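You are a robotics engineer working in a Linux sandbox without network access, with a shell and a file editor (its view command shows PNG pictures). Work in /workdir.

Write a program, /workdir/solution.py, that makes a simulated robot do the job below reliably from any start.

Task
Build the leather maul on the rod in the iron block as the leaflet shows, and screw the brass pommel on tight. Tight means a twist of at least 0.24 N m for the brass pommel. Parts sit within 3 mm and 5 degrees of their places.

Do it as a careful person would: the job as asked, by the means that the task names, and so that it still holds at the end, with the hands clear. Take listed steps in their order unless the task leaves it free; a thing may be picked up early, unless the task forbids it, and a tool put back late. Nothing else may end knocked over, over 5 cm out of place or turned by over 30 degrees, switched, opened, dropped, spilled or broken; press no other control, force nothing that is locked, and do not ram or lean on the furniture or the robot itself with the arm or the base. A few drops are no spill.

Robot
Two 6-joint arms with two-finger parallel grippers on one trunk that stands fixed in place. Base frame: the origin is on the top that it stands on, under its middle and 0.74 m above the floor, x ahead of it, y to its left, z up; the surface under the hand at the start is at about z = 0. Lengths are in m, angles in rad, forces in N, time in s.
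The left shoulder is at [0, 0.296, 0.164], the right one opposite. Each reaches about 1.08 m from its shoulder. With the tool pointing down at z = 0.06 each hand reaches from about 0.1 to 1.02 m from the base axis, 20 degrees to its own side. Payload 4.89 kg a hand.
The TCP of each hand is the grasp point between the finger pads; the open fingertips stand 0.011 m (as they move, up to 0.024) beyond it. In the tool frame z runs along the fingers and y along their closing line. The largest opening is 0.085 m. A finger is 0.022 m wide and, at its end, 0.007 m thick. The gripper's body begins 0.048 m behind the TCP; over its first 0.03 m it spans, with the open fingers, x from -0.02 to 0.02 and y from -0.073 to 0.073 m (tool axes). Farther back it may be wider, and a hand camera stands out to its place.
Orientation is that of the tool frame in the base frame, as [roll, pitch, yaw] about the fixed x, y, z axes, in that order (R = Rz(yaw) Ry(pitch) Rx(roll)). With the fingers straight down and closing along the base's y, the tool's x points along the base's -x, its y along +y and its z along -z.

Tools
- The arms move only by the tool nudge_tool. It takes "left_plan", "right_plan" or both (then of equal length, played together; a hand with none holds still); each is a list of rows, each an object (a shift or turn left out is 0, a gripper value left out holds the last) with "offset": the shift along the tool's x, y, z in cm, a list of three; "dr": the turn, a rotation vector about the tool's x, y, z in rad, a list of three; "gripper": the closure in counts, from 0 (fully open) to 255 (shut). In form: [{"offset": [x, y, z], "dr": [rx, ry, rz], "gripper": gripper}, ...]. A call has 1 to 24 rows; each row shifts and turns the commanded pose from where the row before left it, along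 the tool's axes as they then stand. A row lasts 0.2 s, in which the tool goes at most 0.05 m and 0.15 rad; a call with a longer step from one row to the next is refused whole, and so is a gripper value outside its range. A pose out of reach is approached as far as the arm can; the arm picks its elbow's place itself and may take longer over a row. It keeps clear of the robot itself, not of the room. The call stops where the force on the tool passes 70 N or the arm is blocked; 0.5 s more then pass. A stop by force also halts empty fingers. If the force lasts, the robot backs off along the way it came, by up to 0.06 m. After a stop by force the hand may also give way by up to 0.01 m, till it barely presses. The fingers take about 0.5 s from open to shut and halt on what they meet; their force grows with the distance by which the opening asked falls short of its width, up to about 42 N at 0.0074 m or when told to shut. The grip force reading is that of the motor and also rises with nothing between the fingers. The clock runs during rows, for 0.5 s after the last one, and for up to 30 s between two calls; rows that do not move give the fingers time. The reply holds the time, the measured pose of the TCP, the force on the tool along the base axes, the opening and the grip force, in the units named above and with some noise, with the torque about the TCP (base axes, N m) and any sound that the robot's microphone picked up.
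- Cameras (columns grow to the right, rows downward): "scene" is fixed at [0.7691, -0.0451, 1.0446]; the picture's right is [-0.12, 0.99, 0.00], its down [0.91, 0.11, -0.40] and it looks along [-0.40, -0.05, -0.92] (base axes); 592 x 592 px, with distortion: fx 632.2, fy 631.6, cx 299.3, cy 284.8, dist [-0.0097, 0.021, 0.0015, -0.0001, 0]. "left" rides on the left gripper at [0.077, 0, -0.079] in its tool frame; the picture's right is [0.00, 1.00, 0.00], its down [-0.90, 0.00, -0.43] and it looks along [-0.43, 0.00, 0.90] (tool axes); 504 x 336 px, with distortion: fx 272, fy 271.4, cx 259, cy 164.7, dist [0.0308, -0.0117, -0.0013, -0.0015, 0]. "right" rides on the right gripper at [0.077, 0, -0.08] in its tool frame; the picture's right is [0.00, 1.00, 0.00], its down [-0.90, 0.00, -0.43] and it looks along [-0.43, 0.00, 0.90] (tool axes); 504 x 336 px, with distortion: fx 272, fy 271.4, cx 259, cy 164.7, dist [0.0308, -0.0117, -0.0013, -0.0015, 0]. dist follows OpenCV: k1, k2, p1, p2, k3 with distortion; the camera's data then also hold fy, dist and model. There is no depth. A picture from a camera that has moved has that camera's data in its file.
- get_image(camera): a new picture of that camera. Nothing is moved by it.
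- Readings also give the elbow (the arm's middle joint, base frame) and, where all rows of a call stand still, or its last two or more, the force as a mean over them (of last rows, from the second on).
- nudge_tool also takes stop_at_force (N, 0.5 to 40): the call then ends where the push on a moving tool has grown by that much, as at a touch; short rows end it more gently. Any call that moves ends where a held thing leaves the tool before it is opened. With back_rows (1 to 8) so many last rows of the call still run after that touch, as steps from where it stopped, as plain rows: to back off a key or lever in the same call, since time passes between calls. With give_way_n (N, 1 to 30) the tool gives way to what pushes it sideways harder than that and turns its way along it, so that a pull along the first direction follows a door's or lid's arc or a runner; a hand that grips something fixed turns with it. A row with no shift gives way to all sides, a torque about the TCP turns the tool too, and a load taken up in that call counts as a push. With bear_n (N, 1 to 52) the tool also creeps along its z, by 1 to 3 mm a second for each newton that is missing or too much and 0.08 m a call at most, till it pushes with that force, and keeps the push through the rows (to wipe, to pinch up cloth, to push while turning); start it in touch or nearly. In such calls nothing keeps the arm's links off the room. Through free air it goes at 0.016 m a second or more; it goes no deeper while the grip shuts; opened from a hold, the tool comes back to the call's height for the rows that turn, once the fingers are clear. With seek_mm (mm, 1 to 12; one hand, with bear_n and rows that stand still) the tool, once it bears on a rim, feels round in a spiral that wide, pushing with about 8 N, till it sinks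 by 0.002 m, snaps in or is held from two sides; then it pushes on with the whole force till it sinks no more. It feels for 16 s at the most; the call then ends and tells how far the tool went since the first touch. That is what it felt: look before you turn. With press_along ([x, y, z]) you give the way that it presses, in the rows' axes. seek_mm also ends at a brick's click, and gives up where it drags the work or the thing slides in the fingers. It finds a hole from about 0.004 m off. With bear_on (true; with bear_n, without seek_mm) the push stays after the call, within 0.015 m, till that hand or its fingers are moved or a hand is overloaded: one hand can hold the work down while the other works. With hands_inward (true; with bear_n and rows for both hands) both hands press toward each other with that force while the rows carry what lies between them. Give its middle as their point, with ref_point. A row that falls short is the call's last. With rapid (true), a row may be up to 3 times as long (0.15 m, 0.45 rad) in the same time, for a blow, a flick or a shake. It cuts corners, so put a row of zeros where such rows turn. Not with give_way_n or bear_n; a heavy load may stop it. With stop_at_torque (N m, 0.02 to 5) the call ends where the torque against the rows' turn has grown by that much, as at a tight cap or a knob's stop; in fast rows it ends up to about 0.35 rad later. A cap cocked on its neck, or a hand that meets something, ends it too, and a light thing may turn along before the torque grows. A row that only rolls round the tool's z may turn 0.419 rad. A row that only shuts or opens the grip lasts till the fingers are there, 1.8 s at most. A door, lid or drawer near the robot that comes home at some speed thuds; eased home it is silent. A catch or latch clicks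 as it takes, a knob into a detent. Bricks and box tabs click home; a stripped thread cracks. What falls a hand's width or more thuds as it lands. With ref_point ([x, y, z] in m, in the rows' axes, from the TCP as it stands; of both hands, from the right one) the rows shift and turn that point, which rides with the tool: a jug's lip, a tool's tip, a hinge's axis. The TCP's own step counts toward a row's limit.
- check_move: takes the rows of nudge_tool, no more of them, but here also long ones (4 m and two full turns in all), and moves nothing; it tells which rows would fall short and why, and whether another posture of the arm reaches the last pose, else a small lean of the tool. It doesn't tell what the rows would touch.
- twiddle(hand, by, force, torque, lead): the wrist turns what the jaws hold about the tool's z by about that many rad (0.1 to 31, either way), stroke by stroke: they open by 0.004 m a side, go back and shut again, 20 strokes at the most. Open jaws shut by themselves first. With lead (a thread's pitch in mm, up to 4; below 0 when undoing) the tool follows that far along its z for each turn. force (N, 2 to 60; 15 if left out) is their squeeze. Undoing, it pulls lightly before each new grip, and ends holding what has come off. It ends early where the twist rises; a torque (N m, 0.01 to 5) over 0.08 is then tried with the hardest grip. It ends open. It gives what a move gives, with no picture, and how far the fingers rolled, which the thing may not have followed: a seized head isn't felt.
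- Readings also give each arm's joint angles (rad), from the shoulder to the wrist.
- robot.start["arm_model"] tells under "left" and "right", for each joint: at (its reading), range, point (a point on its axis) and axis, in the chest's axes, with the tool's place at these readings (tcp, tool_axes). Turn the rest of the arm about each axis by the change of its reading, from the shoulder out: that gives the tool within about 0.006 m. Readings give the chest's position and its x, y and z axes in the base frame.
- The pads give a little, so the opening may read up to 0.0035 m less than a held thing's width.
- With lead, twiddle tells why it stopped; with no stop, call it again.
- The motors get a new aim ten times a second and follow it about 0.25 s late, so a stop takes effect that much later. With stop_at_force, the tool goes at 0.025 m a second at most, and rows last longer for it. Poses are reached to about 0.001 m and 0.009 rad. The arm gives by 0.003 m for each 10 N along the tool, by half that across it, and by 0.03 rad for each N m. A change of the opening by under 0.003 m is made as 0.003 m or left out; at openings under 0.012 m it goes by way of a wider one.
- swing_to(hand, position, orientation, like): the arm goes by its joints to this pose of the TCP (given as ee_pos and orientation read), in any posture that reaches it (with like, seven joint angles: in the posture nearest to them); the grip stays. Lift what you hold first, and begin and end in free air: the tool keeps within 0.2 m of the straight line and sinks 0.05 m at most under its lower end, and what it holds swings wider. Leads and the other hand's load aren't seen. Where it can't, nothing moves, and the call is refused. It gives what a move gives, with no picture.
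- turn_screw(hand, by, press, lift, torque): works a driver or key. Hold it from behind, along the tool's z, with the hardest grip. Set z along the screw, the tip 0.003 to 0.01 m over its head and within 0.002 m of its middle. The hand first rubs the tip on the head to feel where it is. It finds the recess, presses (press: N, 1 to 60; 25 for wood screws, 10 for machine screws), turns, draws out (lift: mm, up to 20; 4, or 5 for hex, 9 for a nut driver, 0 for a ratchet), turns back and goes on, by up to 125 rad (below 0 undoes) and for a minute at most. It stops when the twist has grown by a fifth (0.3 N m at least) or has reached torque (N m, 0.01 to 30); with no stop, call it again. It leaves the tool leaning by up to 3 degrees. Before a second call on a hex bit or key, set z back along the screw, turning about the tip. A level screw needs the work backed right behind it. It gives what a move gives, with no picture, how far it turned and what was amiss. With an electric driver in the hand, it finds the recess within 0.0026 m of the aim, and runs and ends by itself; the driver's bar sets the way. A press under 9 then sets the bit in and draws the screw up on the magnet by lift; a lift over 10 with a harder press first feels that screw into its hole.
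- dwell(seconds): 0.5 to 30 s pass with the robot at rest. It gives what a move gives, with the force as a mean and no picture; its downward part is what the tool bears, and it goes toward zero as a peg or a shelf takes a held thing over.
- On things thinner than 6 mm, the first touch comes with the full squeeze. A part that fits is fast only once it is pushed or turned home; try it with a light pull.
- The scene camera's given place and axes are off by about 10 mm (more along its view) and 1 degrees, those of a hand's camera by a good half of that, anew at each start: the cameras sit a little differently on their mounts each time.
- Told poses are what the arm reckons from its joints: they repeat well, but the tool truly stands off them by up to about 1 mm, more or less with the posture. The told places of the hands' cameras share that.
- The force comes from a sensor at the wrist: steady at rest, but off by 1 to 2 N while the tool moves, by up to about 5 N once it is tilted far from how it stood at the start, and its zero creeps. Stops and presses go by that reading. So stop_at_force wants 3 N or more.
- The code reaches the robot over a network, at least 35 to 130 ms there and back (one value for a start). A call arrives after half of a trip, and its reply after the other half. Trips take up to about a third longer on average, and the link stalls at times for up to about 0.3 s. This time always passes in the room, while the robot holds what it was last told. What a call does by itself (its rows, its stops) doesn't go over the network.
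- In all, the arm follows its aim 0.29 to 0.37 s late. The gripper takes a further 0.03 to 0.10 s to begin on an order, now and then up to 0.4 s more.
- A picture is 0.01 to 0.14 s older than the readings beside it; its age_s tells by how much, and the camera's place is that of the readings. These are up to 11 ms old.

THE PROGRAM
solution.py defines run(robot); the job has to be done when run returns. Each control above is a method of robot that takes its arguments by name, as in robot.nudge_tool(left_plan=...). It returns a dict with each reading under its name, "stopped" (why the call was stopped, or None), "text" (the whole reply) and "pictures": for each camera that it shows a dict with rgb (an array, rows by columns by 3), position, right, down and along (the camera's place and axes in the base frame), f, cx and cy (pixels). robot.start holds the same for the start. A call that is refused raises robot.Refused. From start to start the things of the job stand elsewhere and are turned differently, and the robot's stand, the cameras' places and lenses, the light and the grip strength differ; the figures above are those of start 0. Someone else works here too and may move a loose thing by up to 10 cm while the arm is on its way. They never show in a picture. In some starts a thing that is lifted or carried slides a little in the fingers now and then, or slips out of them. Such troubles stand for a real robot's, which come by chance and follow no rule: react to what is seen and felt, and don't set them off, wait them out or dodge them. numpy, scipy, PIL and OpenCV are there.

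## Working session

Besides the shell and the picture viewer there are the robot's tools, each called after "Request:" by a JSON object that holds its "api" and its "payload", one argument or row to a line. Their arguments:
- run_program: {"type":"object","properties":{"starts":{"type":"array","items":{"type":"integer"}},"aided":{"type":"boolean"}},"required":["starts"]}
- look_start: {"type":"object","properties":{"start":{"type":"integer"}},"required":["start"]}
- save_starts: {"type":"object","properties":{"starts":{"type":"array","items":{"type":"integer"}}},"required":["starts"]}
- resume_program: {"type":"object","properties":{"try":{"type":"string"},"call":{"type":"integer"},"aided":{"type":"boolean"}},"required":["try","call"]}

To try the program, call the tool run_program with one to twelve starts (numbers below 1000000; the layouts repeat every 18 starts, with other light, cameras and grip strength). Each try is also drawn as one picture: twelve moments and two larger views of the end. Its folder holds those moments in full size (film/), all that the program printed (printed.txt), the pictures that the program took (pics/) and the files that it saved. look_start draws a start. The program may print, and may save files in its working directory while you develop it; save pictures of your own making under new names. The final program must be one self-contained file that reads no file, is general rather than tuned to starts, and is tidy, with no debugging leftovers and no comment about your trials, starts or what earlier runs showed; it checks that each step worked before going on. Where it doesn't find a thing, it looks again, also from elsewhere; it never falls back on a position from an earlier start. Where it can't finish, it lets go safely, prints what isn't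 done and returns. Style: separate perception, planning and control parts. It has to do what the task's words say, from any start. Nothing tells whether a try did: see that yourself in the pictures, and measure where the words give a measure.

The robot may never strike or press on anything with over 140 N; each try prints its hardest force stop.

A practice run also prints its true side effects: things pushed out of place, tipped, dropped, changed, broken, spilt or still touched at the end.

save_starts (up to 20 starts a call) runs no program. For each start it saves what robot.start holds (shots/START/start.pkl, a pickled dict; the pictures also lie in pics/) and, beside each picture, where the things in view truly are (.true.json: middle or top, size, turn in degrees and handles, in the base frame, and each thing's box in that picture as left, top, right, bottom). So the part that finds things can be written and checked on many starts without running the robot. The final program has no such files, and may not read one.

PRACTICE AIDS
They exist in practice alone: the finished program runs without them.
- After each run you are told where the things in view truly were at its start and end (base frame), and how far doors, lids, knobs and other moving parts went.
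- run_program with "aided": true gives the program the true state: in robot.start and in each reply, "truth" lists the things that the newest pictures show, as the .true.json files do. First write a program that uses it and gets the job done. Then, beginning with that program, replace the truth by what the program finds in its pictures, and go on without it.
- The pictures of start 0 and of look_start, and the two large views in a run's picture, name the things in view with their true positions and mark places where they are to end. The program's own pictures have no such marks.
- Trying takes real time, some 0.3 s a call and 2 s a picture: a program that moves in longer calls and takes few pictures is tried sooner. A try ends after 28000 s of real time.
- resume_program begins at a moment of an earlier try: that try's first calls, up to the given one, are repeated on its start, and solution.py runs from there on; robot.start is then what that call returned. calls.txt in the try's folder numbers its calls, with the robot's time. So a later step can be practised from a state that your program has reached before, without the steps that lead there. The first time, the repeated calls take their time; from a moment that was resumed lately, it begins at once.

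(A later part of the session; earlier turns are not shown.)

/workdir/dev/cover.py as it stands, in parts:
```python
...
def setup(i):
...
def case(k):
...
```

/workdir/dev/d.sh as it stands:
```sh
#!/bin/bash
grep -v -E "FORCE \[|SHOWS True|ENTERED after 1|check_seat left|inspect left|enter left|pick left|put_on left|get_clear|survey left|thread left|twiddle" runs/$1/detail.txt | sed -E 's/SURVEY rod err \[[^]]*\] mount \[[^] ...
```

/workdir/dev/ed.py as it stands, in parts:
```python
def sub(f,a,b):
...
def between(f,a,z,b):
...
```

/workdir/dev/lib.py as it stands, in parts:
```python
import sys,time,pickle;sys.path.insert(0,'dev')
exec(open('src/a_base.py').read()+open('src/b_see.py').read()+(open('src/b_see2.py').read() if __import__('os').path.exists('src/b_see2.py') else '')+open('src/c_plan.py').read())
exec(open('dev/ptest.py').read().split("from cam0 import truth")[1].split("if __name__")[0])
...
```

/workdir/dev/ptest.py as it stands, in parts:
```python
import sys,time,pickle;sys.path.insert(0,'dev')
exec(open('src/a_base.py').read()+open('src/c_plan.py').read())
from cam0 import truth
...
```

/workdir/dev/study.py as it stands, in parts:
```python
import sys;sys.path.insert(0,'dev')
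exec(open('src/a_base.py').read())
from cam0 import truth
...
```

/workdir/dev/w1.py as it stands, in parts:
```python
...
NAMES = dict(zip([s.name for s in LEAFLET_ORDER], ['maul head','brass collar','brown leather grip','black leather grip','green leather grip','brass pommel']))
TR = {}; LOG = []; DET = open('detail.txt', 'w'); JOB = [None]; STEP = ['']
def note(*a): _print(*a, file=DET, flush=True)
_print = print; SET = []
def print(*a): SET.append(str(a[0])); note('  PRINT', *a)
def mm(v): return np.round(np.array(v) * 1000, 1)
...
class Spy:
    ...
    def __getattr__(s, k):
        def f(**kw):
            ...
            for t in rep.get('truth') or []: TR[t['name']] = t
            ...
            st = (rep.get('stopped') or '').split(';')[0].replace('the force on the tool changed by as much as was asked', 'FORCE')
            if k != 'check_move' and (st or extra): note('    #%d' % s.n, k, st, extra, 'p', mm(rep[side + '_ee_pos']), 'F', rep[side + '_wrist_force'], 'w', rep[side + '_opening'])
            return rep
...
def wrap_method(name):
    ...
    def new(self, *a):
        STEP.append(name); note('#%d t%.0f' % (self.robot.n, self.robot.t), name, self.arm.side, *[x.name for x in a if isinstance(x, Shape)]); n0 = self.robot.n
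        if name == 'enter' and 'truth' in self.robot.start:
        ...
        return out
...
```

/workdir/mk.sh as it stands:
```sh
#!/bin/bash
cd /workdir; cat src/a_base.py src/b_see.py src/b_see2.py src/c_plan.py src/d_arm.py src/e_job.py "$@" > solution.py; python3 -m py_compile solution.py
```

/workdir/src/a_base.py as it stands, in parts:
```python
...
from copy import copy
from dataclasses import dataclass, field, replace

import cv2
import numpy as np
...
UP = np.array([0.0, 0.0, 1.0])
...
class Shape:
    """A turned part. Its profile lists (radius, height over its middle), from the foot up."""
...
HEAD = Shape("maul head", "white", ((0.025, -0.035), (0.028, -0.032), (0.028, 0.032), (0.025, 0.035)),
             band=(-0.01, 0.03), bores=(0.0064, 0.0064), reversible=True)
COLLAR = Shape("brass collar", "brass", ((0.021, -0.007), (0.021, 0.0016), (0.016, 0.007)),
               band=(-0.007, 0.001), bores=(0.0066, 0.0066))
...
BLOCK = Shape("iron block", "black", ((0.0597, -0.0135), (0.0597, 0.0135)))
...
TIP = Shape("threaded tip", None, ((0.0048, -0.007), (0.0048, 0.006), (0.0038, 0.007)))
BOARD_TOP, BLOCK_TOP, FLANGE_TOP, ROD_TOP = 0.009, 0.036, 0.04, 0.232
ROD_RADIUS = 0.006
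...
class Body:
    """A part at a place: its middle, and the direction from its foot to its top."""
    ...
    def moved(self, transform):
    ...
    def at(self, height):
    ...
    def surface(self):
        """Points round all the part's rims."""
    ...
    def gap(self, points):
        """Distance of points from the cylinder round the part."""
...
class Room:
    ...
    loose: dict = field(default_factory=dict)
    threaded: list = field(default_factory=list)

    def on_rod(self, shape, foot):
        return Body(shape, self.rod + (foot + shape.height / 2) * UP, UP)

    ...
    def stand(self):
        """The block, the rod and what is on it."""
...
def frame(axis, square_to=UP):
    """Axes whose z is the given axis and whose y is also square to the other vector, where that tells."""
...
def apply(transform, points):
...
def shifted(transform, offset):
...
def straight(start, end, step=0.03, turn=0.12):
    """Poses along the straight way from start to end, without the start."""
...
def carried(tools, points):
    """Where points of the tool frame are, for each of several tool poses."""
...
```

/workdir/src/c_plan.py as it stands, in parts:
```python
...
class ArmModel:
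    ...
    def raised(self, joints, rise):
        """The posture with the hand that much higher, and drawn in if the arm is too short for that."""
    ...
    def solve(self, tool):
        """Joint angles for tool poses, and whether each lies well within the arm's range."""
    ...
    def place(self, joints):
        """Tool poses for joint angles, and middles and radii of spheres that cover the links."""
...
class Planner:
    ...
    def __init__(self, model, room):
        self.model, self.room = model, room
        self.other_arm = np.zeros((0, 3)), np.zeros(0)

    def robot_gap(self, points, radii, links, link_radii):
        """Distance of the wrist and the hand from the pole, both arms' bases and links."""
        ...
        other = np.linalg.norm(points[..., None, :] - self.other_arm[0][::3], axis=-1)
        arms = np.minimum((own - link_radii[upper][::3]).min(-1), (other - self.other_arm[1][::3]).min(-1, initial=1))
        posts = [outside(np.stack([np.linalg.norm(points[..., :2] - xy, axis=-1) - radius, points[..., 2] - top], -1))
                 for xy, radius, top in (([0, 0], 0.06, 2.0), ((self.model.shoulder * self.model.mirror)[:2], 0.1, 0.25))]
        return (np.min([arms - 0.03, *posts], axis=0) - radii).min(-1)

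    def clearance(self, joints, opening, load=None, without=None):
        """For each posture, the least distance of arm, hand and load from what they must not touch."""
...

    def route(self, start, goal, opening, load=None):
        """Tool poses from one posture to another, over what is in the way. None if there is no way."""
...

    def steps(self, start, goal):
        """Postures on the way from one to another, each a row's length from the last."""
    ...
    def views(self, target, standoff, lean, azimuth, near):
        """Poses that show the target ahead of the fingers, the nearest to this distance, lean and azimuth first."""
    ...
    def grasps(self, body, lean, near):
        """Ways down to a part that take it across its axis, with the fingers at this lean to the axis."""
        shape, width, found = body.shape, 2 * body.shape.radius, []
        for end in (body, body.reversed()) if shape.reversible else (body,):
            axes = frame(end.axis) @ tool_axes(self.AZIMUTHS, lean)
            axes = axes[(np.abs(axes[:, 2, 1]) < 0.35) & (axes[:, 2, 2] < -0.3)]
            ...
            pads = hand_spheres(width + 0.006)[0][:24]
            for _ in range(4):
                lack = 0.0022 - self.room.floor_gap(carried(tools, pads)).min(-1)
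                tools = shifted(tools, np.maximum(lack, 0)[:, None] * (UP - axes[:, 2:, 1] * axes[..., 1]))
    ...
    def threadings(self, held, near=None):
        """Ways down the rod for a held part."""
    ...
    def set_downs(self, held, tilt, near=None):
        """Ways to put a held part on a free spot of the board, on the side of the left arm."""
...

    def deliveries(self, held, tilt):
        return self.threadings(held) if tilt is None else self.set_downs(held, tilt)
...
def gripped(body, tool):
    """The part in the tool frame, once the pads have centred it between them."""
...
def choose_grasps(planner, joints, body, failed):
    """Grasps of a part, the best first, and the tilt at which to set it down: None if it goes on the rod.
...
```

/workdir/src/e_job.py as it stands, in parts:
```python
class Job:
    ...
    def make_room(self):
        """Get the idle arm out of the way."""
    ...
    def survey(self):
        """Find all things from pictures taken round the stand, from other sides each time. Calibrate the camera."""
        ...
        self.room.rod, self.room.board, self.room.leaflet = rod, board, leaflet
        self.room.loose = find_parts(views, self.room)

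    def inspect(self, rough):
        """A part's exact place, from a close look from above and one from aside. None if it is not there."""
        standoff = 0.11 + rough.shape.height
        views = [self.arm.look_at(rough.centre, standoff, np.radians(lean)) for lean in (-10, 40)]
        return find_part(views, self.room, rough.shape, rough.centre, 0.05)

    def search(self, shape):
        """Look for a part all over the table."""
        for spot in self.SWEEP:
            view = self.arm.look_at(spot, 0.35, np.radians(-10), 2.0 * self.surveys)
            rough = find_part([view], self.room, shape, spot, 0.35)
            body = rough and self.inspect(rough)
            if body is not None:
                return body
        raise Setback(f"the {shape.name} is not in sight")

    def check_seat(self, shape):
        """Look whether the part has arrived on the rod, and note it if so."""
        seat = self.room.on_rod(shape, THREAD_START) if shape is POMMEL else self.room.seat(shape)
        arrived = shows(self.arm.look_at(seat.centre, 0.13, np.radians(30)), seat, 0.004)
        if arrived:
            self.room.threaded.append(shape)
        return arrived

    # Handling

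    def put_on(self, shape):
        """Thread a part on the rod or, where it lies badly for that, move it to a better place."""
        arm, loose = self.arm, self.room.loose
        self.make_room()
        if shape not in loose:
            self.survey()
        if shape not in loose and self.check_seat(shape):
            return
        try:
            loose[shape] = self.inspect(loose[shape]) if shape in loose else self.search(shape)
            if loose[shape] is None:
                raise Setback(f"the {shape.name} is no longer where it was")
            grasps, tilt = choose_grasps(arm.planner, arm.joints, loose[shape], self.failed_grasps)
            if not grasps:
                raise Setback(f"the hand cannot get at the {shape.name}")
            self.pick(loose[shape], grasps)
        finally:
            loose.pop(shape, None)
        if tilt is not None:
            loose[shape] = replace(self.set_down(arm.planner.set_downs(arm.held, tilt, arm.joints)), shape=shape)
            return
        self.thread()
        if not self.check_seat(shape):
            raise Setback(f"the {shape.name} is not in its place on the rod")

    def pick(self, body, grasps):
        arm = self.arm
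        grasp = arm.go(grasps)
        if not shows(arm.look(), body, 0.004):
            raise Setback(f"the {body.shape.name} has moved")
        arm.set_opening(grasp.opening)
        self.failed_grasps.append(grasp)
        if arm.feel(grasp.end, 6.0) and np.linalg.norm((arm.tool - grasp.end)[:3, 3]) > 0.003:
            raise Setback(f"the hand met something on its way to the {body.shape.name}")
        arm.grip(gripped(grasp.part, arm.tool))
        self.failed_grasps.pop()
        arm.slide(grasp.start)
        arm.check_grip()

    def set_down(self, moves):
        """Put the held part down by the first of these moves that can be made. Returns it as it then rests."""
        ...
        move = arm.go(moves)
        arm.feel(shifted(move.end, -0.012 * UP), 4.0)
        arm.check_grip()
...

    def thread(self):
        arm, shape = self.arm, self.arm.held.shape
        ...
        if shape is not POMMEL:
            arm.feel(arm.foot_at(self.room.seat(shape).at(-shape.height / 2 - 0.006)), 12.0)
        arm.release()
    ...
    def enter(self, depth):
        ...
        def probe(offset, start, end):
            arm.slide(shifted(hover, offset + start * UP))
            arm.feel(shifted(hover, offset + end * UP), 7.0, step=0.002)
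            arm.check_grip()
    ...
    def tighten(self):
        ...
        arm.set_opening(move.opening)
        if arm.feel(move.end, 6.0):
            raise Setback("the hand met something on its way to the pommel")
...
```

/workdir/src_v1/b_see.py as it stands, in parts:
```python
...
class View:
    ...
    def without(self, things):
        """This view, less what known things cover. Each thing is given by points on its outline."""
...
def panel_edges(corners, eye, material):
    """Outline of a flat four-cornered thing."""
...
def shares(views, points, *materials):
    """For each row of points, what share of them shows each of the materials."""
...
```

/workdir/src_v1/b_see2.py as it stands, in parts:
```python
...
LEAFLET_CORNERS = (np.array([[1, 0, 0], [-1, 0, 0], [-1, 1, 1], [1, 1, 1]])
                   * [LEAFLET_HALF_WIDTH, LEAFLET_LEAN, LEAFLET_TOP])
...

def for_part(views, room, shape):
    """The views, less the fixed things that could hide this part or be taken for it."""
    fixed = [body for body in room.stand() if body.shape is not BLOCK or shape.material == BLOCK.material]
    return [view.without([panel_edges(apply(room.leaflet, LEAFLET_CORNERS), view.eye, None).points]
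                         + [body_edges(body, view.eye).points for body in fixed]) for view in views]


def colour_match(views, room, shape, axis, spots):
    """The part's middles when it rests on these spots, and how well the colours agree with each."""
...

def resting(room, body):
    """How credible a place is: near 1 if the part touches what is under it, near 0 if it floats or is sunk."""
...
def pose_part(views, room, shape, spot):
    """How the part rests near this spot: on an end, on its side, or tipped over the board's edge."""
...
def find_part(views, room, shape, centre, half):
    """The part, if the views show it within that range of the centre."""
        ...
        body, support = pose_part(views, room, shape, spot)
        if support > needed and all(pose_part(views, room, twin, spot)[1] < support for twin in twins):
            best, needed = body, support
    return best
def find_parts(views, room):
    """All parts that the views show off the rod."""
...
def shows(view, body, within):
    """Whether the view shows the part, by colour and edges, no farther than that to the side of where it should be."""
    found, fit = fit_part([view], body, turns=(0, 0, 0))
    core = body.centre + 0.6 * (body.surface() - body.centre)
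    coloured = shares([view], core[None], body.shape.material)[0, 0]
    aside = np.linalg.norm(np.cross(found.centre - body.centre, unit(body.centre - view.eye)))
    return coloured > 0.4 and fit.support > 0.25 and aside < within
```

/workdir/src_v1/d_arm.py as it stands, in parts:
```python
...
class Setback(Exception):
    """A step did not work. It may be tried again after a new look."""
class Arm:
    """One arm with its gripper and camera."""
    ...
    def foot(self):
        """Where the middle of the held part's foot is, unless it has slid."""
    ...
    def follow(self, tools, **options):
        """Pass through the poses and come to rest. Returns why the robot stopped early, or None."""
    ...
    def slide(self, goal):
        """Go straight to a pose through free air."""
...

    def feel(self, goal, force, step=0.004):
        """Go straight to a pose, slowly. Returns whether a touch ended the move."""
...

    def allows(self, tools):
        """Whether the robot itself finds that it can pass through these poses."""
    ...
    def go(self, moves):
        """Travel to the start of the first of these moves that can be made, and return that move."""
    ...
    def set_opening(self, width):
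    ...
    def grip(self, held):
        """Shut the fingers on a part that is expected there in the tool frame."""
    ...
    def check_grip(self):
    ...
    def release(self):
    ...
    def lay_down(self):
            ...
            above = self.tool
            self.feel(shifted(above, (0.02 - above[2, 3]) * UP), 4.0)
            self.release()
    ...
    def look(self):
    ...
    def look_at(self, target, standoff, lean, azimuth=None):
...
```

```bash
cd /workdir && cat > dev/forces.py <<'E'
import glob,re,sys,numpy as np
from collections import defaultdict
D=defaultdict(list)
for f in sorted(glob.glob('runs/*/detail.txt')):
    if f[5:8]<sys.argv[1]: continue
    step=None
    for l in open(f):
        if l.startswith('#'): step=l.split()[2]
        if 'ENTERED' in l: step='seat'
        if 'FORCE [' in l: D[step].append(np.array(eval(re.search(r'F (\[[^\]]*\])',l).group(1))))
for k,v in D.items():
    v=np.array(v);print(k,len(v),'Fz',np.percentile(v[:,2],[0,2,10,50,90,100]).round(1),'|F|',np.percentile(np.linalg.norm(v,axis=1),[0,2,10,50,90,100]).round(1))
E
python3 dev/forces.py 012; grep -h ENTERED runs/01[2-7]*/detail.txt | awk '{print $3}' | sort | uniq -c; grep -h -A2 "set_down" runs/017*/detail.txt | grep FORCE | cut -c1-140 | head -12; dev/d.sh 017_start37 | tail -28 | grep -E "CHOICE|  AT"
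```

```text
enter 104 Fz [-3.2 -1.9 -0.6  0.8  2.4  5.6] |F| [0.4 0.5 0.9 2.1 3.8 5.9]
seat 63 Fz [-2.1 -1.6 -0.6  1.1  2.8  3.5] |F| [0.5 0.8 1.  2.1 3.4 4.9]
set_down 12 Fz [0.7 0.7 0.8 1.2 2.1 5.3] |F| [1.1 1.1 1.2 1.6 2.4 5.3]
pick 1 Fz [0.9 0.9 0.9 0.9 0.9 0.9] |F| [2.5 2.5 2.5 2.5 2.5 2.5]
     89 1
    #300 nudge_tool stopped in row 20 (left hand): FORCE [] p [472.8 -37.8  35.5] F [0.3, -0.1, 5.3] w 0.0407
    #361 nudge_tool stopped in row 20 (left hand): FORCE [] p [487.5 -37.9  39.9] F [0.6, -0.4, 0.8] w 0.0403
    #418 nudge_tool stopped in row 20 (left hand): FORCE [] p [488.4 -37.9  39.9] F [1.1, 0.0, 0.8] w 0.0403
    #474 nudge_tool stopped in row 20 (left hand): FORCE [] p [488.6 -38.5  38.8] F [0.7, -0.4, 1.4] w 0.0403
    #492 nudge_tool stopped in row 20 (left hand): FORCE [] p [490.  -37.9  39.3] F [0.9, -1.0, 1.5] w 0.0403
    #510 nudge_tool stopped in row 20 (left hand): FORCE [] p [487.9 -38.   38.7] F [0.8, -0.2, 1.3] w 0.0403
    #528 nudge_tool stopped in row 20 (left hand): FORCE [] p [489.6 -38.2  38.2] F [1.0, 0.0, 1.1] w 0.0403
    #546 nudge_tool stopped in row 20 (left hand): FORCE [] p [489.9 -37.8  38.6] F [0.6, -0.3, 1.0] w 0.0403
    #564 nudge_tool stopped in row 20 (left hand): FORCE [] p [488.9 -38.1  37.1] F [1.2, 0.3, 0.8] w 0.0403
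    #533 nudge_tool stopped in row 18 (left hand): FORCE [] p [498.5 -39.3  33.9] F [0.3, 0.3, 2.1] w 0.0337
    #653 nudge_tool stopped in row 20 (left hand): FORCE [] p [524.  -61.9  33.1] F [1.0, 0.4, 2.0] w 0.0337
    #68 nudge_tool stopped in row 20 (left hand): FORCE [] p [491.2 -35.3  60.4] F [2.2, 0.6, 0.7] w 0.0556
  AT brass pommel [485.4 -34.8  26. ] err [ 0.4  0.2 -0. ] tilt 90 90
  CHOICE True None 58 cost 2.2 lean 30 0.2s
  AT brass pommel [ 433.3 -394.9   12.4] err [ 0.3 -0.9 -0.6] tilt 180 180
  CHOICE True 1.5707963267948966 2 cost 5.0 lean -135 0.9s
  AT brass pommel [511.4 -64.4  26.1] err [ 0.4 -0.4  0.1] tilt 90 90
  CHOICE True None 98 cost 1.6 lean 40 0.2s
```

```bash
cd /workdir && python3 - <<'E'
exec(open('dev/ed.py').read())
between('c_plan.py','    def route(self','    def steps(','''    def detours(self, start, goal):
        """Pairs of postures to pass on the way: raised more and more, then also bent aside at random."""
        heights = self.model.place(np.array([start, goal]))[0][:, 2, 3]
        pairs = [np.array([self.model.raised(q, max(level - z, 0)) for q, z in zip((start, goal), heights)])
                 for level in (0.0, 0.15, 0.2, 0.26, 0.32, 0.38, 0.45)]
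        bends = np.random.default_rng(0).normal(0, 0.25, (12, len(pairs), 2, 6))
        return [*pairs, *np.clip(pairs + bends, *(self.model.limits + [0.1, -0.1]).T).reshape(-1, 2, 6)]

    def route(self, start, goal, opening, load=None):
        """Tool poses from one posture to another, round what is in the way. None if there is no way."""
        needed = min(0.02, self.clearance(np.array([start, goal]), opening, load).min() - 0.002)
        for up, down in self.detours(start, goal):
            path = np.vstack([self.steps(a, b) for a, b in ((start, up), (up, down), (down, goal))])
            if self.clearance(path, opening, load).min() >= needed and np.sin(path[:, 4]).min() > 0.2:
                return self.model.place(path)[0]
        return None

''')
sub('c_plan.py','''    def deliveries(self''','''    def handy(self, moves, part):
        """The first few of these moves that leave the part, given in the tool frame, fit for the next grasp."""
        def fit(body):
            return self.grasps(body, np.radians(135 if body.axis[2] < -0.7 else 55), None)

        return list(islice((move for move in moves[:200] if fit(part.moved(move.end))), 8)) or moves

    def deliveries(self''')
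sub('a_base.py','field, replace\n','field, replace\nfrom itertools import islice\n')
between('d_arm.py','    def feel(self','    def allows','''    def feel(self, goal, force, slack, step=0.004):
        """Go slowly and straight to a pose, or to a touch on the way. Returns whether it came within the slack.

        A touch before that counts only if a second one follows.
        """
        for _ in range(2):
            self.follow(straight(self.tool, goal, step), stop_at_force=force)
            if np.linalg.norm((goal - self.tool)[:3, 3]) < slack:
                return True
        return False

''')
sub('d_arm.py','(0.02 - above[2, 3]) * UP), 4.0)','(0.02 - above[2, 3]) * UP), 4.0, 0.01)')
sub('e_job.py','if arm.feel(grasp.end, 6.0) and np.linalg.norm((arm.tool - grasp.end)[:3, 3]) > 0.003:','if not arm.feel(grasp.end, 6.0, 0.003):')
sub('e_job.py','-0.012 * UP), 4.0)','-0.012 * UP), 4.0, 0.014)')
sub('e_job.py','- 0.006)), 12.0)','- 0.006)), 12.0, 0.012)')
sub('e_job.py','7.0, step=0.002)','7.0, 0.015, step=0.002)')
sub('e_job.py','if arm.feel(move.end, 6.0):','if not arm.feel(move.end, 6.0, 0.003):')
sub('e_job.py','''        self.room.loose = find_parts(views, self.room)''','''        self.room.loose = find_parts(views, self.room)''')
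between('e_job.py','    def put_on(self','    def thread(self','''    def put_on(self, shape):
        """Thread a part on the rod or, where it lies badly for that, move it to a better place."""
        arm, planner = self.arm, self.arm.planner
        self.make_room()
        if shape not in self.room.loose:
            self.survey()
        rough = self.room.loose.get(shape)
        if rough is None and self.check_seat(shape):
            return
        try:
            body = self.search(shape) if rough is None else self.inspect(rough)
            if body is None:
                raise Setback(f"the {shape.name} is not in sight")
            self.room.loose[shape] = body
            grasps, tilt = choose_grasps(planner, arm.joints, body, self.failed_grasps)
            part = self.pick(body, grasps)
        finally:
            self.room.loose.pop(shape, None)
        if tilt is not None:
            moves = planner.handy(planner.set_downs(arm.held, tilt, arm.joints), part)
            self.room.loose[shape] = part.moved(self.set_down(moves))
            return
        self.thread()
        if not self.check_seat(shape):
            raise Setback(f"the {shape.name} is not in its place on the rod")

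    def pick(self, body, grasps):
        """Take and lift a part by the first of these grasps that can be made. Returns it in the tool frame."""
        arm, name = self.arm, body.shape.name
        if not grasps:
            raise Setback(f"the hand cannot get at the {name}")
        grasp = arm.go(grasps)
        if not shows(arm.look(), body, 0.004):
            raise Setback(f"the {name} has moved")
        arm.set_opening(grasp.opening)
        self.failed_grasps.append(grasp)
        if not arm.feel(grasp.end, 6.0, 0.003):
            raise Setback(f"the hand met something on its way to the {name}")
        arm.grip(gripped(grasp.part, arm.tool))
        self.failed_grasps.pop()
        arm.slide(grasp.start)
        arm.check_grip()
        return body.moved(np.linalg.inv(grasp.end))

    def set_down(self, moves):
        """Put the held part down by the first of these moves that can be made. Returns the pose of letting go."""
        arm = self.arm
        move = arm.go(moves)
        arm.feel(shifted(move.end, -0.012 * UP), 4.0, 0.014)
        arm.check_grip()
        tool = arm.tool
        arm.release()
        arm.slide(move.start)
        return tool

''')
between('b_see2.py','def for_part','def colour_match','''def for_part(views, room, shape):
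    """The views, less the fixed things that could hide this part or be taken for it."""
    fixed = [body.surface() for body in room.stand() if body.shape is not BLOCK or shape.material == BLOCK.material]
    sheets = [panel_edges(apply(room.leaflet, LEAFLET_CORNERS * scale), UP, None).points for scale in (1, [1, 1.4, 0])]
    return [view.without(fixed + sheets) for view in views]


''')
sub('b_see2.py','''def resting(room, body):''','''def coloured(views, body):
    """Whether the views show the part's own colour where it is."""
    core = body.centre + 0.6 * (body.surface() - body.centre)
    return shares(views, core[None], body.shape.material)[0, 0] > 0.4


def resting(room, body):''')
sub('b_see2.py','''    core = body.centre + 0.6 * (body.surface() - body.centre)
    coloured = shares([view], core[None], body.shape.material)[0, 0]
''','')
sub('b_see2.py','return coloured > 0.4 and','return coloured([view], body) and')
sub('b_see2.py','''        if support > needed and all(pose_part(views, room, twin, spot)[1] < support for twin in twins):
''','''        rivals = (pose_part(views, room, twin, spot)[1] for twin in twins)
        if support > needed and coloured(views, body) and all(rival < support for rival in rivals):
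''')
E
cat tmp/t2.py | head -30; cat > tmp/t14.py <<'E'
__name__='x'
exec(open('dev/cover.py').read())
SW=np.array([[0.45, 0, 0], [0.15, 0.15, 0], [0.5, -0.35, 0], [0.7, -0.1, 0], [0.4, 0.3, 0], [-0.1, 0.2, 0]])
def f(k):
    room,arms,b,kind=case(k);a=arms[0];P=a.planner;q=a.joints;rng=np.random.default_rng(k);out=[]
    t,l,r=arms[1].model.place(arms[1].joints);P.other_arm=l,r
    seq=[(SW[k%6],0.35,-10,rng.uniform(0,6)),(room.rod,0.45,-10,None),(b.centre,0.14,-10,None),(b.centre,0.14,40,None),'g',(room.rod,0.45,-10,None)]
    for j,s in enumerate(seq):
        M=choose_grasps(P,q,b,[])[0] if s=='g' else P.views(s[0],s[1],np.radians(s[2]),s[3],q)
        if not M: continue
        t=time.time()
        for n,m in enumerate(M[:12]):
            g=a.model.solve(m.start)[0]
            if P.route(q,g,0.085) is not None: q=g;break
        else: out.append((k,j,b.centre.round(2),round(time.time()-t,1)))
    return out
for o in mp.Pool(2).map(f,range(400)):
    if o: print(o)
E
sed -i 's/^def f(k):/__name__="__main__"\ndef f(k):/' tmp/t14.py; OMP_NUM_THREADS=1 python3 tmp/t14.py
```

```text
exec(open('dev/lib.py').read())
D=logs();ims=[];out={}
for i,(log,T) in D.items():
    tr=room_of(T);t=time.time();light=light_of(log[1]['pic']['rgb'])
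    g=find_block(View(log[0]['pic'],light_of(log[0]['pic']['rgb'])))
    V=[View(l['pic'],light,tool=l['tool'],opening=l['opening']) for l in log[1:7]]
    room=Room(find_block(V[0]));r0=room.rod;rod,M=calibrate(V,room);room.rod=rod
    room.board=find_board(V,rod);room.leaflet=find_leaflet(V,rod)
    d=lambda A,B:np.round([*(np.linalg.inv(B)@A)[:2,3]*1000,np.degrees(wrap(2*np.arctan2(*(np.linalg.inv(B)@A)[1::-1,0]))/2)],1) if A is not None else None
    print(i,'scene',np.round((g-tr.rod)[:2]*1000),'first',np.round((r0-tr.rod)[:2]*1000),'rod',np.round((rod-tr.rod)[:2]*1000,1),'mount',np.round(M[:3,3]*1000,1),np.round(np.degrees(Rotation.from_matrix(M[:3,:3]).as_rotvec()),2),'board',d(room.board,tr.board),'leaf',d(room.leaflet,tr.leaflet),round(time.time()-t,1))
    out[i]=(room,M,light)
    if i in(0,7,12):
        for k in (1,3,5): v=V[k];ims.append(overlay(v,[body_edges(b,v.eye) for b in room.stand()]+[panel_edges(apply(room.board,BOARD_CORNERS),v.eye,None),panel_edges(apply(room.leaflet,LEAFLET_CORNERS),v.eye,None)],zoom=1))
pickle.dump({i:((r.rod,r.board,r.leaflet),M,l) for i,(r,M,l) in out.items()},open('tmp/cal.pkl','wb'));sheet(ims,3)
[(87, 5, array([ 0.45, -0.22,  0.05]), 6.2)]
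[(216, 2, array([-0.05, -0.07,  0.01]), 5.4)]
```

```bash
cd /workdir && ./mk.sh dev/w1.py dev/w2.py
```

```text
(no output)
```

Request:
{"api": "run_program", "payload": {
  "starts": [36,41,42,43,44,45],
  "aided": true
}}

```text
start 36: the program ran to its end; ended at 765 s after 378 calls; force stops 0; side effects: maul head was dropped, not set down; maul collar was dropped, not set down; picture: runs/018_start36/film.png
truly, at the start (base frame, m): maul head middle [0.532, -0.333, 0.044], turned -63.0 degrees; brass collar middle [0.414, -0.06, 0.016], turned 164.0 degrees; brown leather grip middle [0.373, 0.026, 0.02], turned -14.0 degrees; black leather grip middle [0.721, -0.258, 0.025], turned 141.0 degrees; green leather grip middle [0.341, -0.151, 0.025], turned -56.0 degrees; brass pommel middle [0.668, -0.16, 0.022], turned 11.0 degrees; maul leaflet middle [0.23, -0.272, 0.133], turned 135.0 degrees; maul rod middle [0.511, -0.185, 0.125], turned 138.0 degrees; iron block middle [0.511, -0.185, 0.023], turned 138.0 degrees; maul board middle [0.518, -0.178, 0.005], turned 138.0 degrees
truly, at the end (base frame, m): maul head middle [0.511, -0.185, 0.075], turned -89.0 degrees; brass collar middle [0.492, -0.038, 0.029], turned -90.0 degrees; brown leather grip middle [0.373, 0.026, 0.02], turned -14.0 degrees; black leather grip middle [0.721, -0.258, 0.025], turned 141.0 degrees; green leather grip middle [0.341, -0.151, 0.025], turned -56.0 degrees; brass pommel middle [0.668, -0.16, 0.022], turned 11.0 degrees; maul rod middle [0.511, -0.185, 0.125], turned 138.0 degrees; iron block middle [0.511, -0.185, 0.023], turned 138.0 degrees; maul board middle [0.518, -0.178, 0.005], turned 138.0 degrees; maul leaflet middle [0.23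, -0.273, 0.133], turned 135.0 degrees
tight False calls 378 t 765.0 cpu 150 {'forced': 2, 'Not done (too many setbacks). Not on rod: brass collar, brown grip, bl': 1}

start 41: the program ran to its end; ended at 1451 s after 660 calls; force stops 0; side effects: maul head was dropped, not set down; maul pommel was dropped, not set down; maul collar was dropped, not set down; picture: runs/018_start41/film.png
truly, at the start (base frame, m): maul head middle [0.531, -0.367, 0.044], turned -159.0 degrees; brass collar middle [0.365, 0.002, 0.014], turned -61.0 degrees; brown leather grip middle [0.277, -0.043, 0.016], turned -154.0 degrees; black leather grip middle [0.742, -0.36, 0.016], turned 28.0 degrees; green leather grip middle [0.589, -0.154, 0.025], turned 15.0 degrees; brass pommel middle [0.667, -0.173, 0.017], turned -58.0 degrees; maul rod middle [0.489, -0.21, 0.125], turned 136.0 degrees; iron block middle [0.489, -0.21, 0.023], turned 136.0 degrees; maul board middle [0.496, -0.203, 0.005], turned 136.0 degrees
truly, at the end (base frame, m): maul head middle [0.488, -0.21, 0.075], turned 10.0 degrees; brass collar middle [0.488, -0.21, 0.117], turned -60.0 degrees; brown leather grip middle [0.489, -0.21, 0.14], turned -139.0 degrees; black leather grip middle [0.488, -0.21, 0.172], turned -88.0 degrees; green leather grip middle [0.488, -0.21, 0.204], turned 16.0 degrees; brass pommel middle [0.489, -0.21, 0.232], turned -108.0 degrees; maul rod middle [0.489, -0.21, 0.125], turned 137.0 degrees; iron block middle [0.489, -0.21, 0.023], turned 136.0 degrees; maul board middle [0.496, -0.203, 0.005], turned 136.0 degrees; maul leaflet middle [0.213, -0.262, 0.133], turned 135.0 degrees
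truly, parts that move: brown carton left bottom flap turns from 90 (shut) to 0 (open) degrees: 0 at the start, 0 to 0 on the way, 0 at the end; brown carton front bottom flap turns from 90 (shut) to 0 (open) degrees: 0 at the start, 0 to 0 on the way, 0 at the end; brown carton back bottom flap turns from 90 (shut) to 0 (open) degrees: 0 at the start, 0 to 0 on the way, 0 at the end; brown carton right bottom flap turns from 90 (shut) to 0 (open) degrees: -0 at the start, -0 to -0 on the way, -0 at the end
tight True calls 660 t 1451.2 cpu 159 {'forced': 8, 'LOST': 2}

start 42: the program ran to its end; ended at 1194 s after 564 calls; force stops 0; side effects: maul head was dropped, not set down; maul collar was dropped, not set down; maul pommel was dropped, not set down; picture: runs/018_start42/film.png
truly, at the start (base frame, m): maul head middle [0.475, -0.259, 0.044], turned -146.0 degrees; brass collar middle [0.31, -0.027, 0.016], turned 59.0 degrees; brown leather grip middle [0.269, 0.066, 0.016], turned 180.0 degrees; black leather grip middle [0.653, -0.16, 0.025], turned -91.0 degrees; green leather grip middle [0.564, -0.285, 0.025], turned 129.0 degrees; brass pommel middle [0.692, -0.241, 0.013], turned -81.0 degrees; maul rod middle [0.435, -0.136, 0.125], turned 138.0 degrees; maul leaflet middle [0.196, -0.247, 0.133], turned 134.0 degrees; iron block middle [0.435, -0.136, 0.023], turned 138.0 degrees; maul board middle [0.441, -0.128, 0.005], turned 138.0 degrees
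truly, at the end (base frame, m): maul head middle [0.434, -0.136, 0.075], turned 60.0 degrees; brass collar middle [0.434, -0.136, 0.117], turned 38.0 degrees; brown leather grip middle [0.435, -0.136, 0.14], turned 77.0 degrees; black leather grip middle [0.434, -0.136, 0.172], turned 88.0 degrees; green leather grip middle [0.435, -0.136, 0.204], turned 87.0 degrees; brass pommel middle [0.434, -0.136, 0.232], turned 19.0 degrees; iron block middle [0.435, -0.136, 0.023], turned 138.0 degrees; maul leaflet middle [0.196, -0.247, 0.133], turned 134.0 degrees; maul board middle [0.441, -0.128, 0.005], turned 138.0 degrees
tight True calls 564 t 1194.1 cpu 145 {'forced': 8}

start 43: the program ran to its end; ended at 673 s after 305 calls; force stops 0; side effects: maul head was dropped, not set down; maul collar was dropped, not set down; picture: runs/018_start43/film.png
truly, at the start (base frame, m): maul head middle [0.478, -0.324, 0.044], turned -68.0 degrees; brass collar middle [0.361, 0.015, 0.016], turned -119.0 degrees; brown leather grip middle [0.281, -0.022, 0.025], turned 107.0 degrees; black leather grip middle [0.579, -0.144, 0.025], turned 105.0 degrees; green leather grip middle [0.422, 0.098, 0.015], turned -45.0 degrees; brass pommel middle [0.63, -0.174, 0.018], turned -153.0 degrees; maul rod middle [0.406, -0.137, 0.125], turned 131.0 degrees; iron block middle [0.406, -0.137, 0.023], turned 131.0 degrees; maul board middle [0.414, -0.131, 0.005], turned 131.0 degrees; maul leaflet middle [0.155, -0.248, 0.133], turned 128.0 degrees
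truly, at the end (base frame, m): maul head middle [0.406, -0.137, 0.075], turned -156.0 degrees; brass collar middle [-0.306, 0.14, 0.02], turned -172.0 degrees; brown leather grip middle [0.281, -0.022, 0.025], turned 107.0 degrees; black leather grip middle [0.579, -0.144, 0.025], turned 105.0 degrees; green leather grip middle [0.405, 0.108, 0.015], turned 15.0 degrees; brass pommel middle [0.63, -0.174, 0.018], turned -154.0 degrees
tight False calls 305 t 672.9 cpu 195 {'forced': 2, 'brass collar is not in sight': 1, 'hand cannot get at brass collar': 1, 'arm fell short': 1, 'no clear way for left arm': 10, 'Not done (too many setbacks). Not on rod: brass collar, brown grip, bl': 1}

start 44: the program ran to its end; ended at 775 s after 400 calls; force stops 0; side effects: maul collar was dropped, not set down; maul head was dropped, not set down; picture: runs/018_start44/film.png
truly, at the start (base frame, m): maul head middle [0.511, -0.34, 0.044], turned 41.0 degrees; brass collar middle [0.318, 0.037, 0.016], turned 118.0 degrees; brown leather grip middle [0.235, 0.013, 0.016], turned 174.0 degrees; black leather grip middle [0.663, -0.197, 0.025], turned 82.0 degrees; green leather grip middle [0.406, 0.002, 0.025], turned -158.0 degrees; brass pommel middle [0.654, -0.09, 0.013], turned 51.0 degrees; maul leaflet middle [0.212, -0.267, 0.133], turned 130.0 degrees; maul rod middle [0.439, -0.143, 0.125], turned 139.0 degrees; iron block middle [0.439, -0.143, 0.023], turned 139.0 degrees; maul board middle [0.446, -0.135, 0.005], turned 139.0 degrees
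truly, at the end (base frame, m): maul head middle [0.439, -0.144, 0.075], turned -138.0 degrees; brass collar middle [0.303, -0.069, 0.03], turned -159.0 degrees; brown leather grip middle [0.235, 0.013, 0.016], turned 174.0 degrees; black leather grip middle [0.663, -0.197, 0.025], turned 82.0 degrees; green leather grip middle [0.406, 0.002, 0.025], turned -158.0 degrees; brass pommel middle [0.654, -0.09, 0.013], turned 51.0 degrees; maul rod middle [0.439, -0.143, 0.125], turned 139.0 degrees; iron block middle [0.439, -0.143, 0.023], turned 139.0 degrees; maul leaflet middle [0.212, -0.267, 0.133], turned 130.0 degrees; maul board middle [0.446, -0.136, 0.005], turned 139.0 degrees
tight False calls 400 t 775.2 cpu 162 {'forced': 2, 'fingers did not get brass collar': 1, 'Not done (too many setbacks). Not on rod: brass collar, brown grip, bl': 1}

start 45: the program ran to its end; ended at 1465 s after 660 calls; force stops 0; side effects: maul pommel was dropped, not set down; maul head was dropped, not set down; maul collar was dropped, not set down; picture: runs/018_start45/film.png
truly, at the start (base frame, m): maul head middle [0.53, -0.397, 0.04], turned 167.0 degrees; brass collar middle [0.422, -0.016, 0.016], turned -97.0 degrees; brown leather grip middle [0.312, 0.009, 0.016], turned 102.0 degrees; black leather grip middle [0.824, -0.243, 0.016], turned 119.0 degrees; green leather grip middle [0.456, -0.286, 0.025], turned 93.0 degrees; brass pommel middle [0.708, -0.258, 0.022], turned -97.0 degrees; maul leaflet middle [0.247, -0.284, 0.133], turned 126.0 degrees; maul rod middle [0.496, -0.171, 0.125], turned 134.0 degrees; iron block middle [0.496, -0.171, 0.023], turned 134.0 degrees; maul board middle [0.504, -0.164, 0.005], turned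 134.0 degrees
truly, at the end (base frame, m): maul head middle [0.496, -0.171, 0.075], turned 103.0 degrees; brass collar middle [0.496, -0.171, 0.117], turned -100.0 degrees; brown leather grip middle [0.496, -0.17, 0.14], turned 65.0 degrees; black leather grip middle [0.496, -0.17, 0.172], turned -58.0 degrees; green leather grip middle [0.496, -0.17, 0.204], turned 85.0 degrees; brass pommel middle [0.496, -0.171, 0.232], turned -36.0 degrees; iron block middle [0.496, -0.171, 0.023], turned 134.0 degrees; maul board middle [0.504, -0.164, 0.005], turned 134.0 degrees; maul leaflet middle [0.247, -0.284, 0.133], turned 126.0 degrees
tight True calls 660 t 1464.5 cpu 185 {'forced': 8, 'black grip is not in sight': 2, 'no clear way for left arm': 2}
```

```bash
cd /workdir && dev/d.sh 018_start36 130| sed -n '12,19p'; echo; dev/d.sh 018_start44 130 | sed -n '12,24p'; echo; dev/d.sh 018_start43 130| tail -12; echo; dev/d.sh 018_start45 150 | grep -B4 -A5 -E "not in sight|no clear" | tail -26; cat > tmp/t15.py <<'E'
__name__='x'
exec(open('dev/cover.py').read())
room,arms=setup(0);a=arms[0];P=a.planner;room.threaded=[HEAD];room.loose.pop(HEAD);room.loose.pop(COLLAR)
b=Body(COLLAR,np.array([.492,-.038,.0295]),np.array([0,1.,0]))
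for l in (20,30,40,50,60,70,80,90,-50,-60,-70,-80):
    g=P.grasps(b,np.radians(l),None);print(l,len(g),g and len(P.threadings(gripped(g[0].part,g[0].end))),end='; ')
E
python3 tmp/t15.py
```

```text
  CHOICE True None 316 cost 1.4 lean 40 0.6s
  FORCED p [ 505.6 -181.1  282.4]
  PRINT Setback: forced
  SURVEY [collar 1 brown 1 black 1 green 0 pommel 0]
  AT brass collar [209.4 -60.8   7.2] err [0.4 0.2 0.2] tilt 180 180
  CHOICE True 1.5707963267948966 64 cost 1.9 lean -135 1.0s
#156 t339 set_down left
  AT brass collar [492.1 -37.   29.9] err [ 0.1 -0.  -0.1] tilt 90 90

  CHOICE True None 345 cost 1.6 lean 40 0.7s
  !! fingers did not get the brass collar
  SURVEY [collar 1 brown 1 black 2 green 2 pommel 1]
  AT brass collar [314.1 -50.8  16.3] err [ 0.1 -0.8  0.3] tilt 0 0
  CHOICE True None 248 cost 1.5 lean 40 0.7s
    #154 nudge_tool  [heard: thud] p [338.9 -62.4 267.3] F [1.5 2.2 -1.9] w 0.0547
  FORCED p [338.9 -62.4 267.3]
  PRINT Setback: forced
  SURVEY [collar 2 brown 1 black 1 green 2 pommel 1]
  AT brass collar [267.5 -66.1  15.8] err [-0.5 -1.1 -0.2] tilt 180 180
  CHOICE True 1.5707963267948966 74 cost 1.7 lean -135 2.2s
#195 t399 set_down left
  AT brass collar [299.3 -69.3  30.2] err [-0.7 -0.3  0.2] tilt 90 90

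#192 t404 search left brass collar
  AT brass collar [-305.9  138.7   21.3] err [ 0.1 -1.3  1.3] tilt 90 95
  CHOICE [] 0.8s
  !! hand cannot get at the brass collar
  SURVEY [brown 0 black 1 green 1 pommel 2]
  SHOWS False check_seat brass collar col 0.00 sup 0.13 aside 0.9 true off [-712.7  277.4  -97. ]
#253 t530 search left brass collar
  AT brass collar [-305.9  138.9   21.5] err [ 0.1 -1.1  1.5] tilt 90 95
  CHOICE True 1.5707963267948966 51 cost 1.4 lean -90 6.2s
  !! arm fell short
  PRINT Setback: no clear way for the left arm
  PRINT Not done too many setbacks. Not on the rod: brass collar brown grip black grip green grip brass pommel. The pommel is not 

  FORCED p [ 670.4 -233.8  216.2]
  PRINT Setback: forced
  SURVEY [black 637 green 0 pommel 2]
  NOT AT black grip [ 26.2 139.4  17.2] true {name: black leather grip centre: [0.574 -0.185 0.024] size: [0.032 0.03 0.032] yaw: 6.0 tilt: 90 foot_to
  !! black grip is not in sight
  PRINT Setback: no clear way for the left arm
  SURVEY [black 567 green 1 pommel 2]
  NOT AT black grip [250.3 280.7  17.9] true {name: black leather grip centre: [0.574 -0.185 0.024] size: [0.032 0.03 0.032] yaw: 6.0 tilt: 90 foot_to
  !! black grip is not in sight
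  SURVEY [black 1 green 1 pommel 3]
  AT black grip [ 574.  -185.2   24.4] err [-0.  -0.2  0.4] tilt 90 90
  CHOICE ENDS 0.0 10 cost 3.8 lean 30 2.1s
#414 t880 set_down left
  AT black grip [482.7 -24.   23.9] err [-0.3 -1.  -0.1] tilt 90 90
20 5 0; 30 8 0; 40 10 0; 50 10 0; 60 10 0; 70 10 0; 80 10 0; 90 10 0; -50 10 0; -60 10 0; -70 10 0; -80 10 0; 
```

```bash
cd /workdir && python3 - <<'E'
exec(open('dev/ed.py').read())
sub('c_plan.py','''            for _ in range(4):
                lack''','''            if np.cos(lean) > 0.1:
                beyond = ((end.at(0.002 - shape.height / 2) - carried(tools, pads)) @ end.axis).max(-1)
                tools = shifted(tools, np.maximum(beyond, 0)[:, None] * end.axis)
            for _ in range(4):
                lack''')
sub('c_plan.py','''with the fingers at this lean to the axis."""''','''with the fingers at this lean to the axis.

        The pads stay off the floor and, if they come from the part's top, short of its foot.
        """''')
between('c_plan.py','        arms = np.minimum(','    def clearance','''        arms = np.minimum((own - link_radii[upper][::3]).min(-1), (other - self.other_arm[1][::3]).min(-1, initial=1))
        return (np.min([arms - 0.03] + [post.gap(points) for post in self.room.posts], axis=0) - radii).min(-1)

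''')
sub('a_base.py','''BOARD_TOP, BLOCK_TOP,''','''TRUNK = Shape("robot's trunk", None, ((0.06, -0.6), (0.06, -0.4), (0.06, 0.6)))
SHOULDER = Shape("robot's shoulder", None, ((0.1, -0.125), (0.1, 0.125)))
BOARD_TOP, BLOCK_TOP,''')
sub('a_base.py','''    threaded: list = field(default_factory=list)
''','''    threaded: list = field(default_factory=list)
    posts: list = field(default_factory=lambda: [Body(TRUNK, TRUNK.height / 2 * UP, UP)])
''')
sub('c_plan.py','''        self.other_arm = np.zeros((0, 3)), np.zeros(0)
''','''        self.other_arm = np.zeros((0, 3)), np.zeros(0)
        room.posts.append(Body(SHOULDER, model.shoulder * model.mirror * [1, 1, 0] + SHOULDER.height / 2 * UP, UP))
''')
sub('b_see2.py','''    fixed = [body.surface() for body in room.stand() if body.shape is not BLOCK or shape.material == BLOCK.material]
''','''    fixed = [body.surface() for body in room.posts + room.stand()
             if body.shape is not BLOCK or shape.material == BLOCK.material]
''')
between('e_job.py','    def inspect(self, rough):','    def check_seat','''    def inspect(self, rough):
        """A part's exact place, from a close look from above and one from aside. None if it is not there."""
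        if rough is None:
            return None
        standoff = 0.11 + rough.shape.height
        views = [self.arm.look_at(rough.centre, standoff, np.radians(lean)) for lean in (-10, 40)]
        return find_part(views, self.room, rough.shape, rough.centre, 0.05)

    def search(self, shape):
        """Look for a part all over the table."""
        for spot in [self.room.rod, *self.SWEEP]:
            view = self.arm.look_at(spot, 0.35, np.radians(-10), 2.0 * self.surveys)
            body = self.inspect(find_part([view], self.room, shape, spot, 0.35))
            if body is not None:
                return body
        raise Setback(f"the {shape.name} is not in sight")

    def locate(self, shape):
        """Find a part: where it was last seen, else by a new survey, else by a search. None if it is on the rod."""
        body = self.inspect(self.room.loose.get(shape))
        if body is None:
            self.survey()
            body = self.inspect(self.room.loose.get(shape))
        if body is None and not self.check_seat(shape):
            body = self.search(shape)
        return body

''')
between('e_job.py','''        if shape not in self.room.loose:''','            self.room.loose[shape] = body','''        try:
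            body = self.locate(shape)
            if body is None:
                return
''')
w=open('dev/w1.py').read()
w=w.replace("note('  PRINT', *a)","note('  PRINT', *a, *(['in', LAST[0], 'q', np.round(JOB[0].arm.joints, 2).tolist(), 'p', mm(JOB[0].arm.tool[:3, 3])] if 'short' in a[0] or 'clear way' in a[0] else []))")
w=w.replace("TR = {};","TR = {}; LAST = [''];").replace("STEP.append(name);","STEP.append(name); LAST[0] = name;")
w=w.replace("            if k != 'check_move' and","            if k == 'check_move' and 'fall short' in rep['text']: note('    CHECK', rep['text'][:260].replace('\\n', ' | '))\n            if k != 'check_move' and")
w+='''
_follow = Arm.follow
def follow(self, tools, **o):
    r = _follow(self, tools, **o)
    if r == 'the arm fell short': note('    SHORT by', mm(np.linalg.norm(tools[:, :3, 3] - self.tool[:3, 3], axis=1)).round()[-12:], len(tools), np.round(self.model.solve(tools[-1])[0], 2).tolist())
    return r
Arm.follow = follow
'''
open('dev/w1.py','w').write(w)
E
python3 tmp/t15.py; ./mk.sh dev/w1.py dev/w2.py; grep -n -E "fell short|no clear" -B3 runs/018_start4[35]/detail.txt | cut -c1-120 | head -24
```

```text
20 6 0; 30 6 0; 40 6 23; 50 6 21; 60 10 21; 70 10 17; 80 10 5; 90 10 0; -50 6 19; -60 10 18; -70 10 13; -80 10 5; runs/018_start43/detail.txt-66-  AT brass collar [-305.9  138.9   21.5] err [ 0.1 -1.1  1.5] tilt 90 95
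runs/018_start43/detail.txt-67-  CHOICE (True, 1.5707963267948966, 51, 'cost 1.4 lean -90') 6.2s
runs/018_start43/detail.txt-68-#279 t581 pick left
runs/018_start43/detail.txt:69:  PRINT Setback: the arm fell short
runs/018_start43/detail.txt-70-#281 t591 get_clear left
runs/018_start43/detail.txt-71-#282 t592 put_on left brass collar
runs/018_start43/detail.txt-72-#282 t592 survey left
runs/018_start43/detail.txt:73:  PRINT Setback: no clear way for the left arm
runs/018_start43/detail.txt-74-#284 t593 get_clear left
runs/018_start43/detail.txt-75-#285 t602 put_on left brass collar
runs/018_start43/detail.txt-76-#285 t602 survey left
runs/018_start43/detail.txt:77:  PRINT Setback: no clear way for the left arm
runs/018_start43/detail.txt-78-#287 t603 get_clear left
runs/018_start43/detail.txt-79-#288 t612 put_on left brass collar
runs/018_start43/detail.txt-80-#288 t612 survey left
runs/018_start43/detail.txt:81:  PRINT Setback: no clear way for the left arm
runs/018_start43/detail.txt-82-#290 t613 get_clear left
runs/018_start43/detail.txt-83-#291 t622 put_on left brass collar
runs/018_start43/detail.txt-84-#291 t622 survey left
runs/018_start43/detail.txt:85:  PRINT Setback: no clear way for the left arm
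runs/018_start43/detail.txt-86-#293 t623 get_clear left
runs/018_start43/detail.txt-87-#293 t623 put_on left brass collar
runs/018_start43/detail.txt-88-#293 t623 survey left
runs/018_start43/detail.txt:89:  PRINT Setback: no clear way for the left arm
```

```bash
cd /workdir && python3 -c "
import cv2
im=cv2.imread('runs/018_start43/film.png');cv2.imwrite('tmp/a.png',im[400:])
"; cat > solution.py <<'E'
def run(robot):
    s=robot.start
    print([l for l in s['text'].split('\n') if not l.startswith(('right','chest'))])
    robot.get_image(camera='left')
E
```

```text
(no output)
```

View /workdir/tmp/a.png

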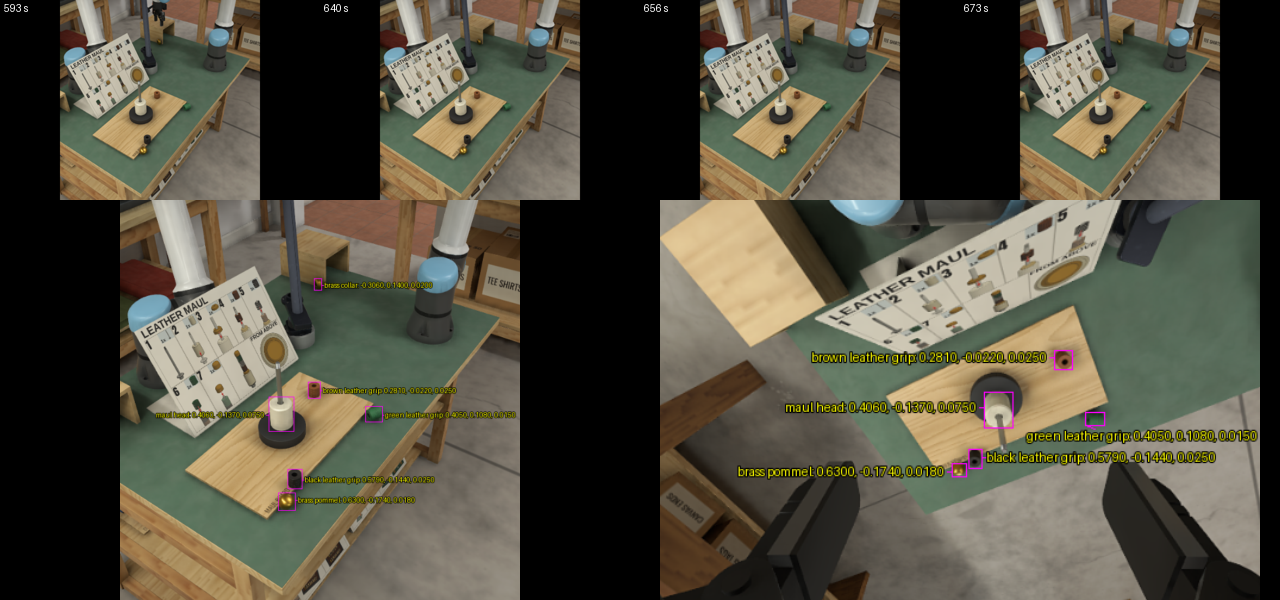

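Request:
{"api": "resume_program", "payload": {
  "try": "018_start43",
  "call": 281
}}

```text
start 43: the program ran to its end; ended at 591 s after 1 calls; force stops 0; side effects: assembly bench is still touched; maul collar was dropped, not set down; maul head was dropped, not set down; picture: runs/019_start43/film.png
truly, at the start (base frame, m): maul head middle [0.478, -0.324, 0.044], turned -68.0 degrees; brass collar middle [0.361, 0.015, 0.016], turned -119.0 degrees; brown leather grip middle [0.281, -0.022, 0.025], turned 107.0 degrees; black leather grip middle [0.579, -0.144, 0.025], turned 105.0 degrees; green leather grip middle [0.422, 0.098, 0.015], turned -45.0 degrees; brass pommel middle [0.63, -0.174, 0.018], turned -153.0 degrees; maul rod middle [0.406, -0.137, 0.125], turned 131.0 degrees; iron block middle [0.406, -0.137, 0.023], turned 131.0 degrees; maul board middle [0.414, -0.131, 0.005], turned 131.0 degrees; maul leaflet middle [0.155, -0.248, 0.133], turned 128.0 degrees
truly, at the end (base frame, m): maul head middle [0.406, -0.137, 0.075], turned -156.0 degrees; brass collar middle [-0.306, 0.14, 0.02], turned -172.0 degrees; brown leather grip middle [0.281, -0.022, 0.025], turned 107.0 degrees; black leather grip middle [0.579, -0.144, 0.025], turned 105.0 degrees; green leather grip middle [0.405, 0.108, 0.015], turned 15.0 degrees; brass pommel middle [0.63, -0.174, 0.018], turned -154.0 degrees
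['t: 590.7', 'left_ee_pos: [-0.3018, 0.1248, 0.0979]', 'left_orientation: [3.14, -0.009, -1.274]', 'left_wrist_force: [10.8, -56.1, -3.1]', 'left_mean force: [11.46, -56.12, -3.29]', 'left_torque: [0.59, -0.11, 2.91]', 'left_opening: 0.0853', 'left_grasp_force: 0.7', 'left_joint angles: [2.169, 0.099, 0.0, 2.155, 2.262, 1.576, -2.246]', 'left_elbow: [0.0299, 0.3891, 0.5869]', "left joints allow a turn about the tool's z of: [0.698, -5.236]"]
```

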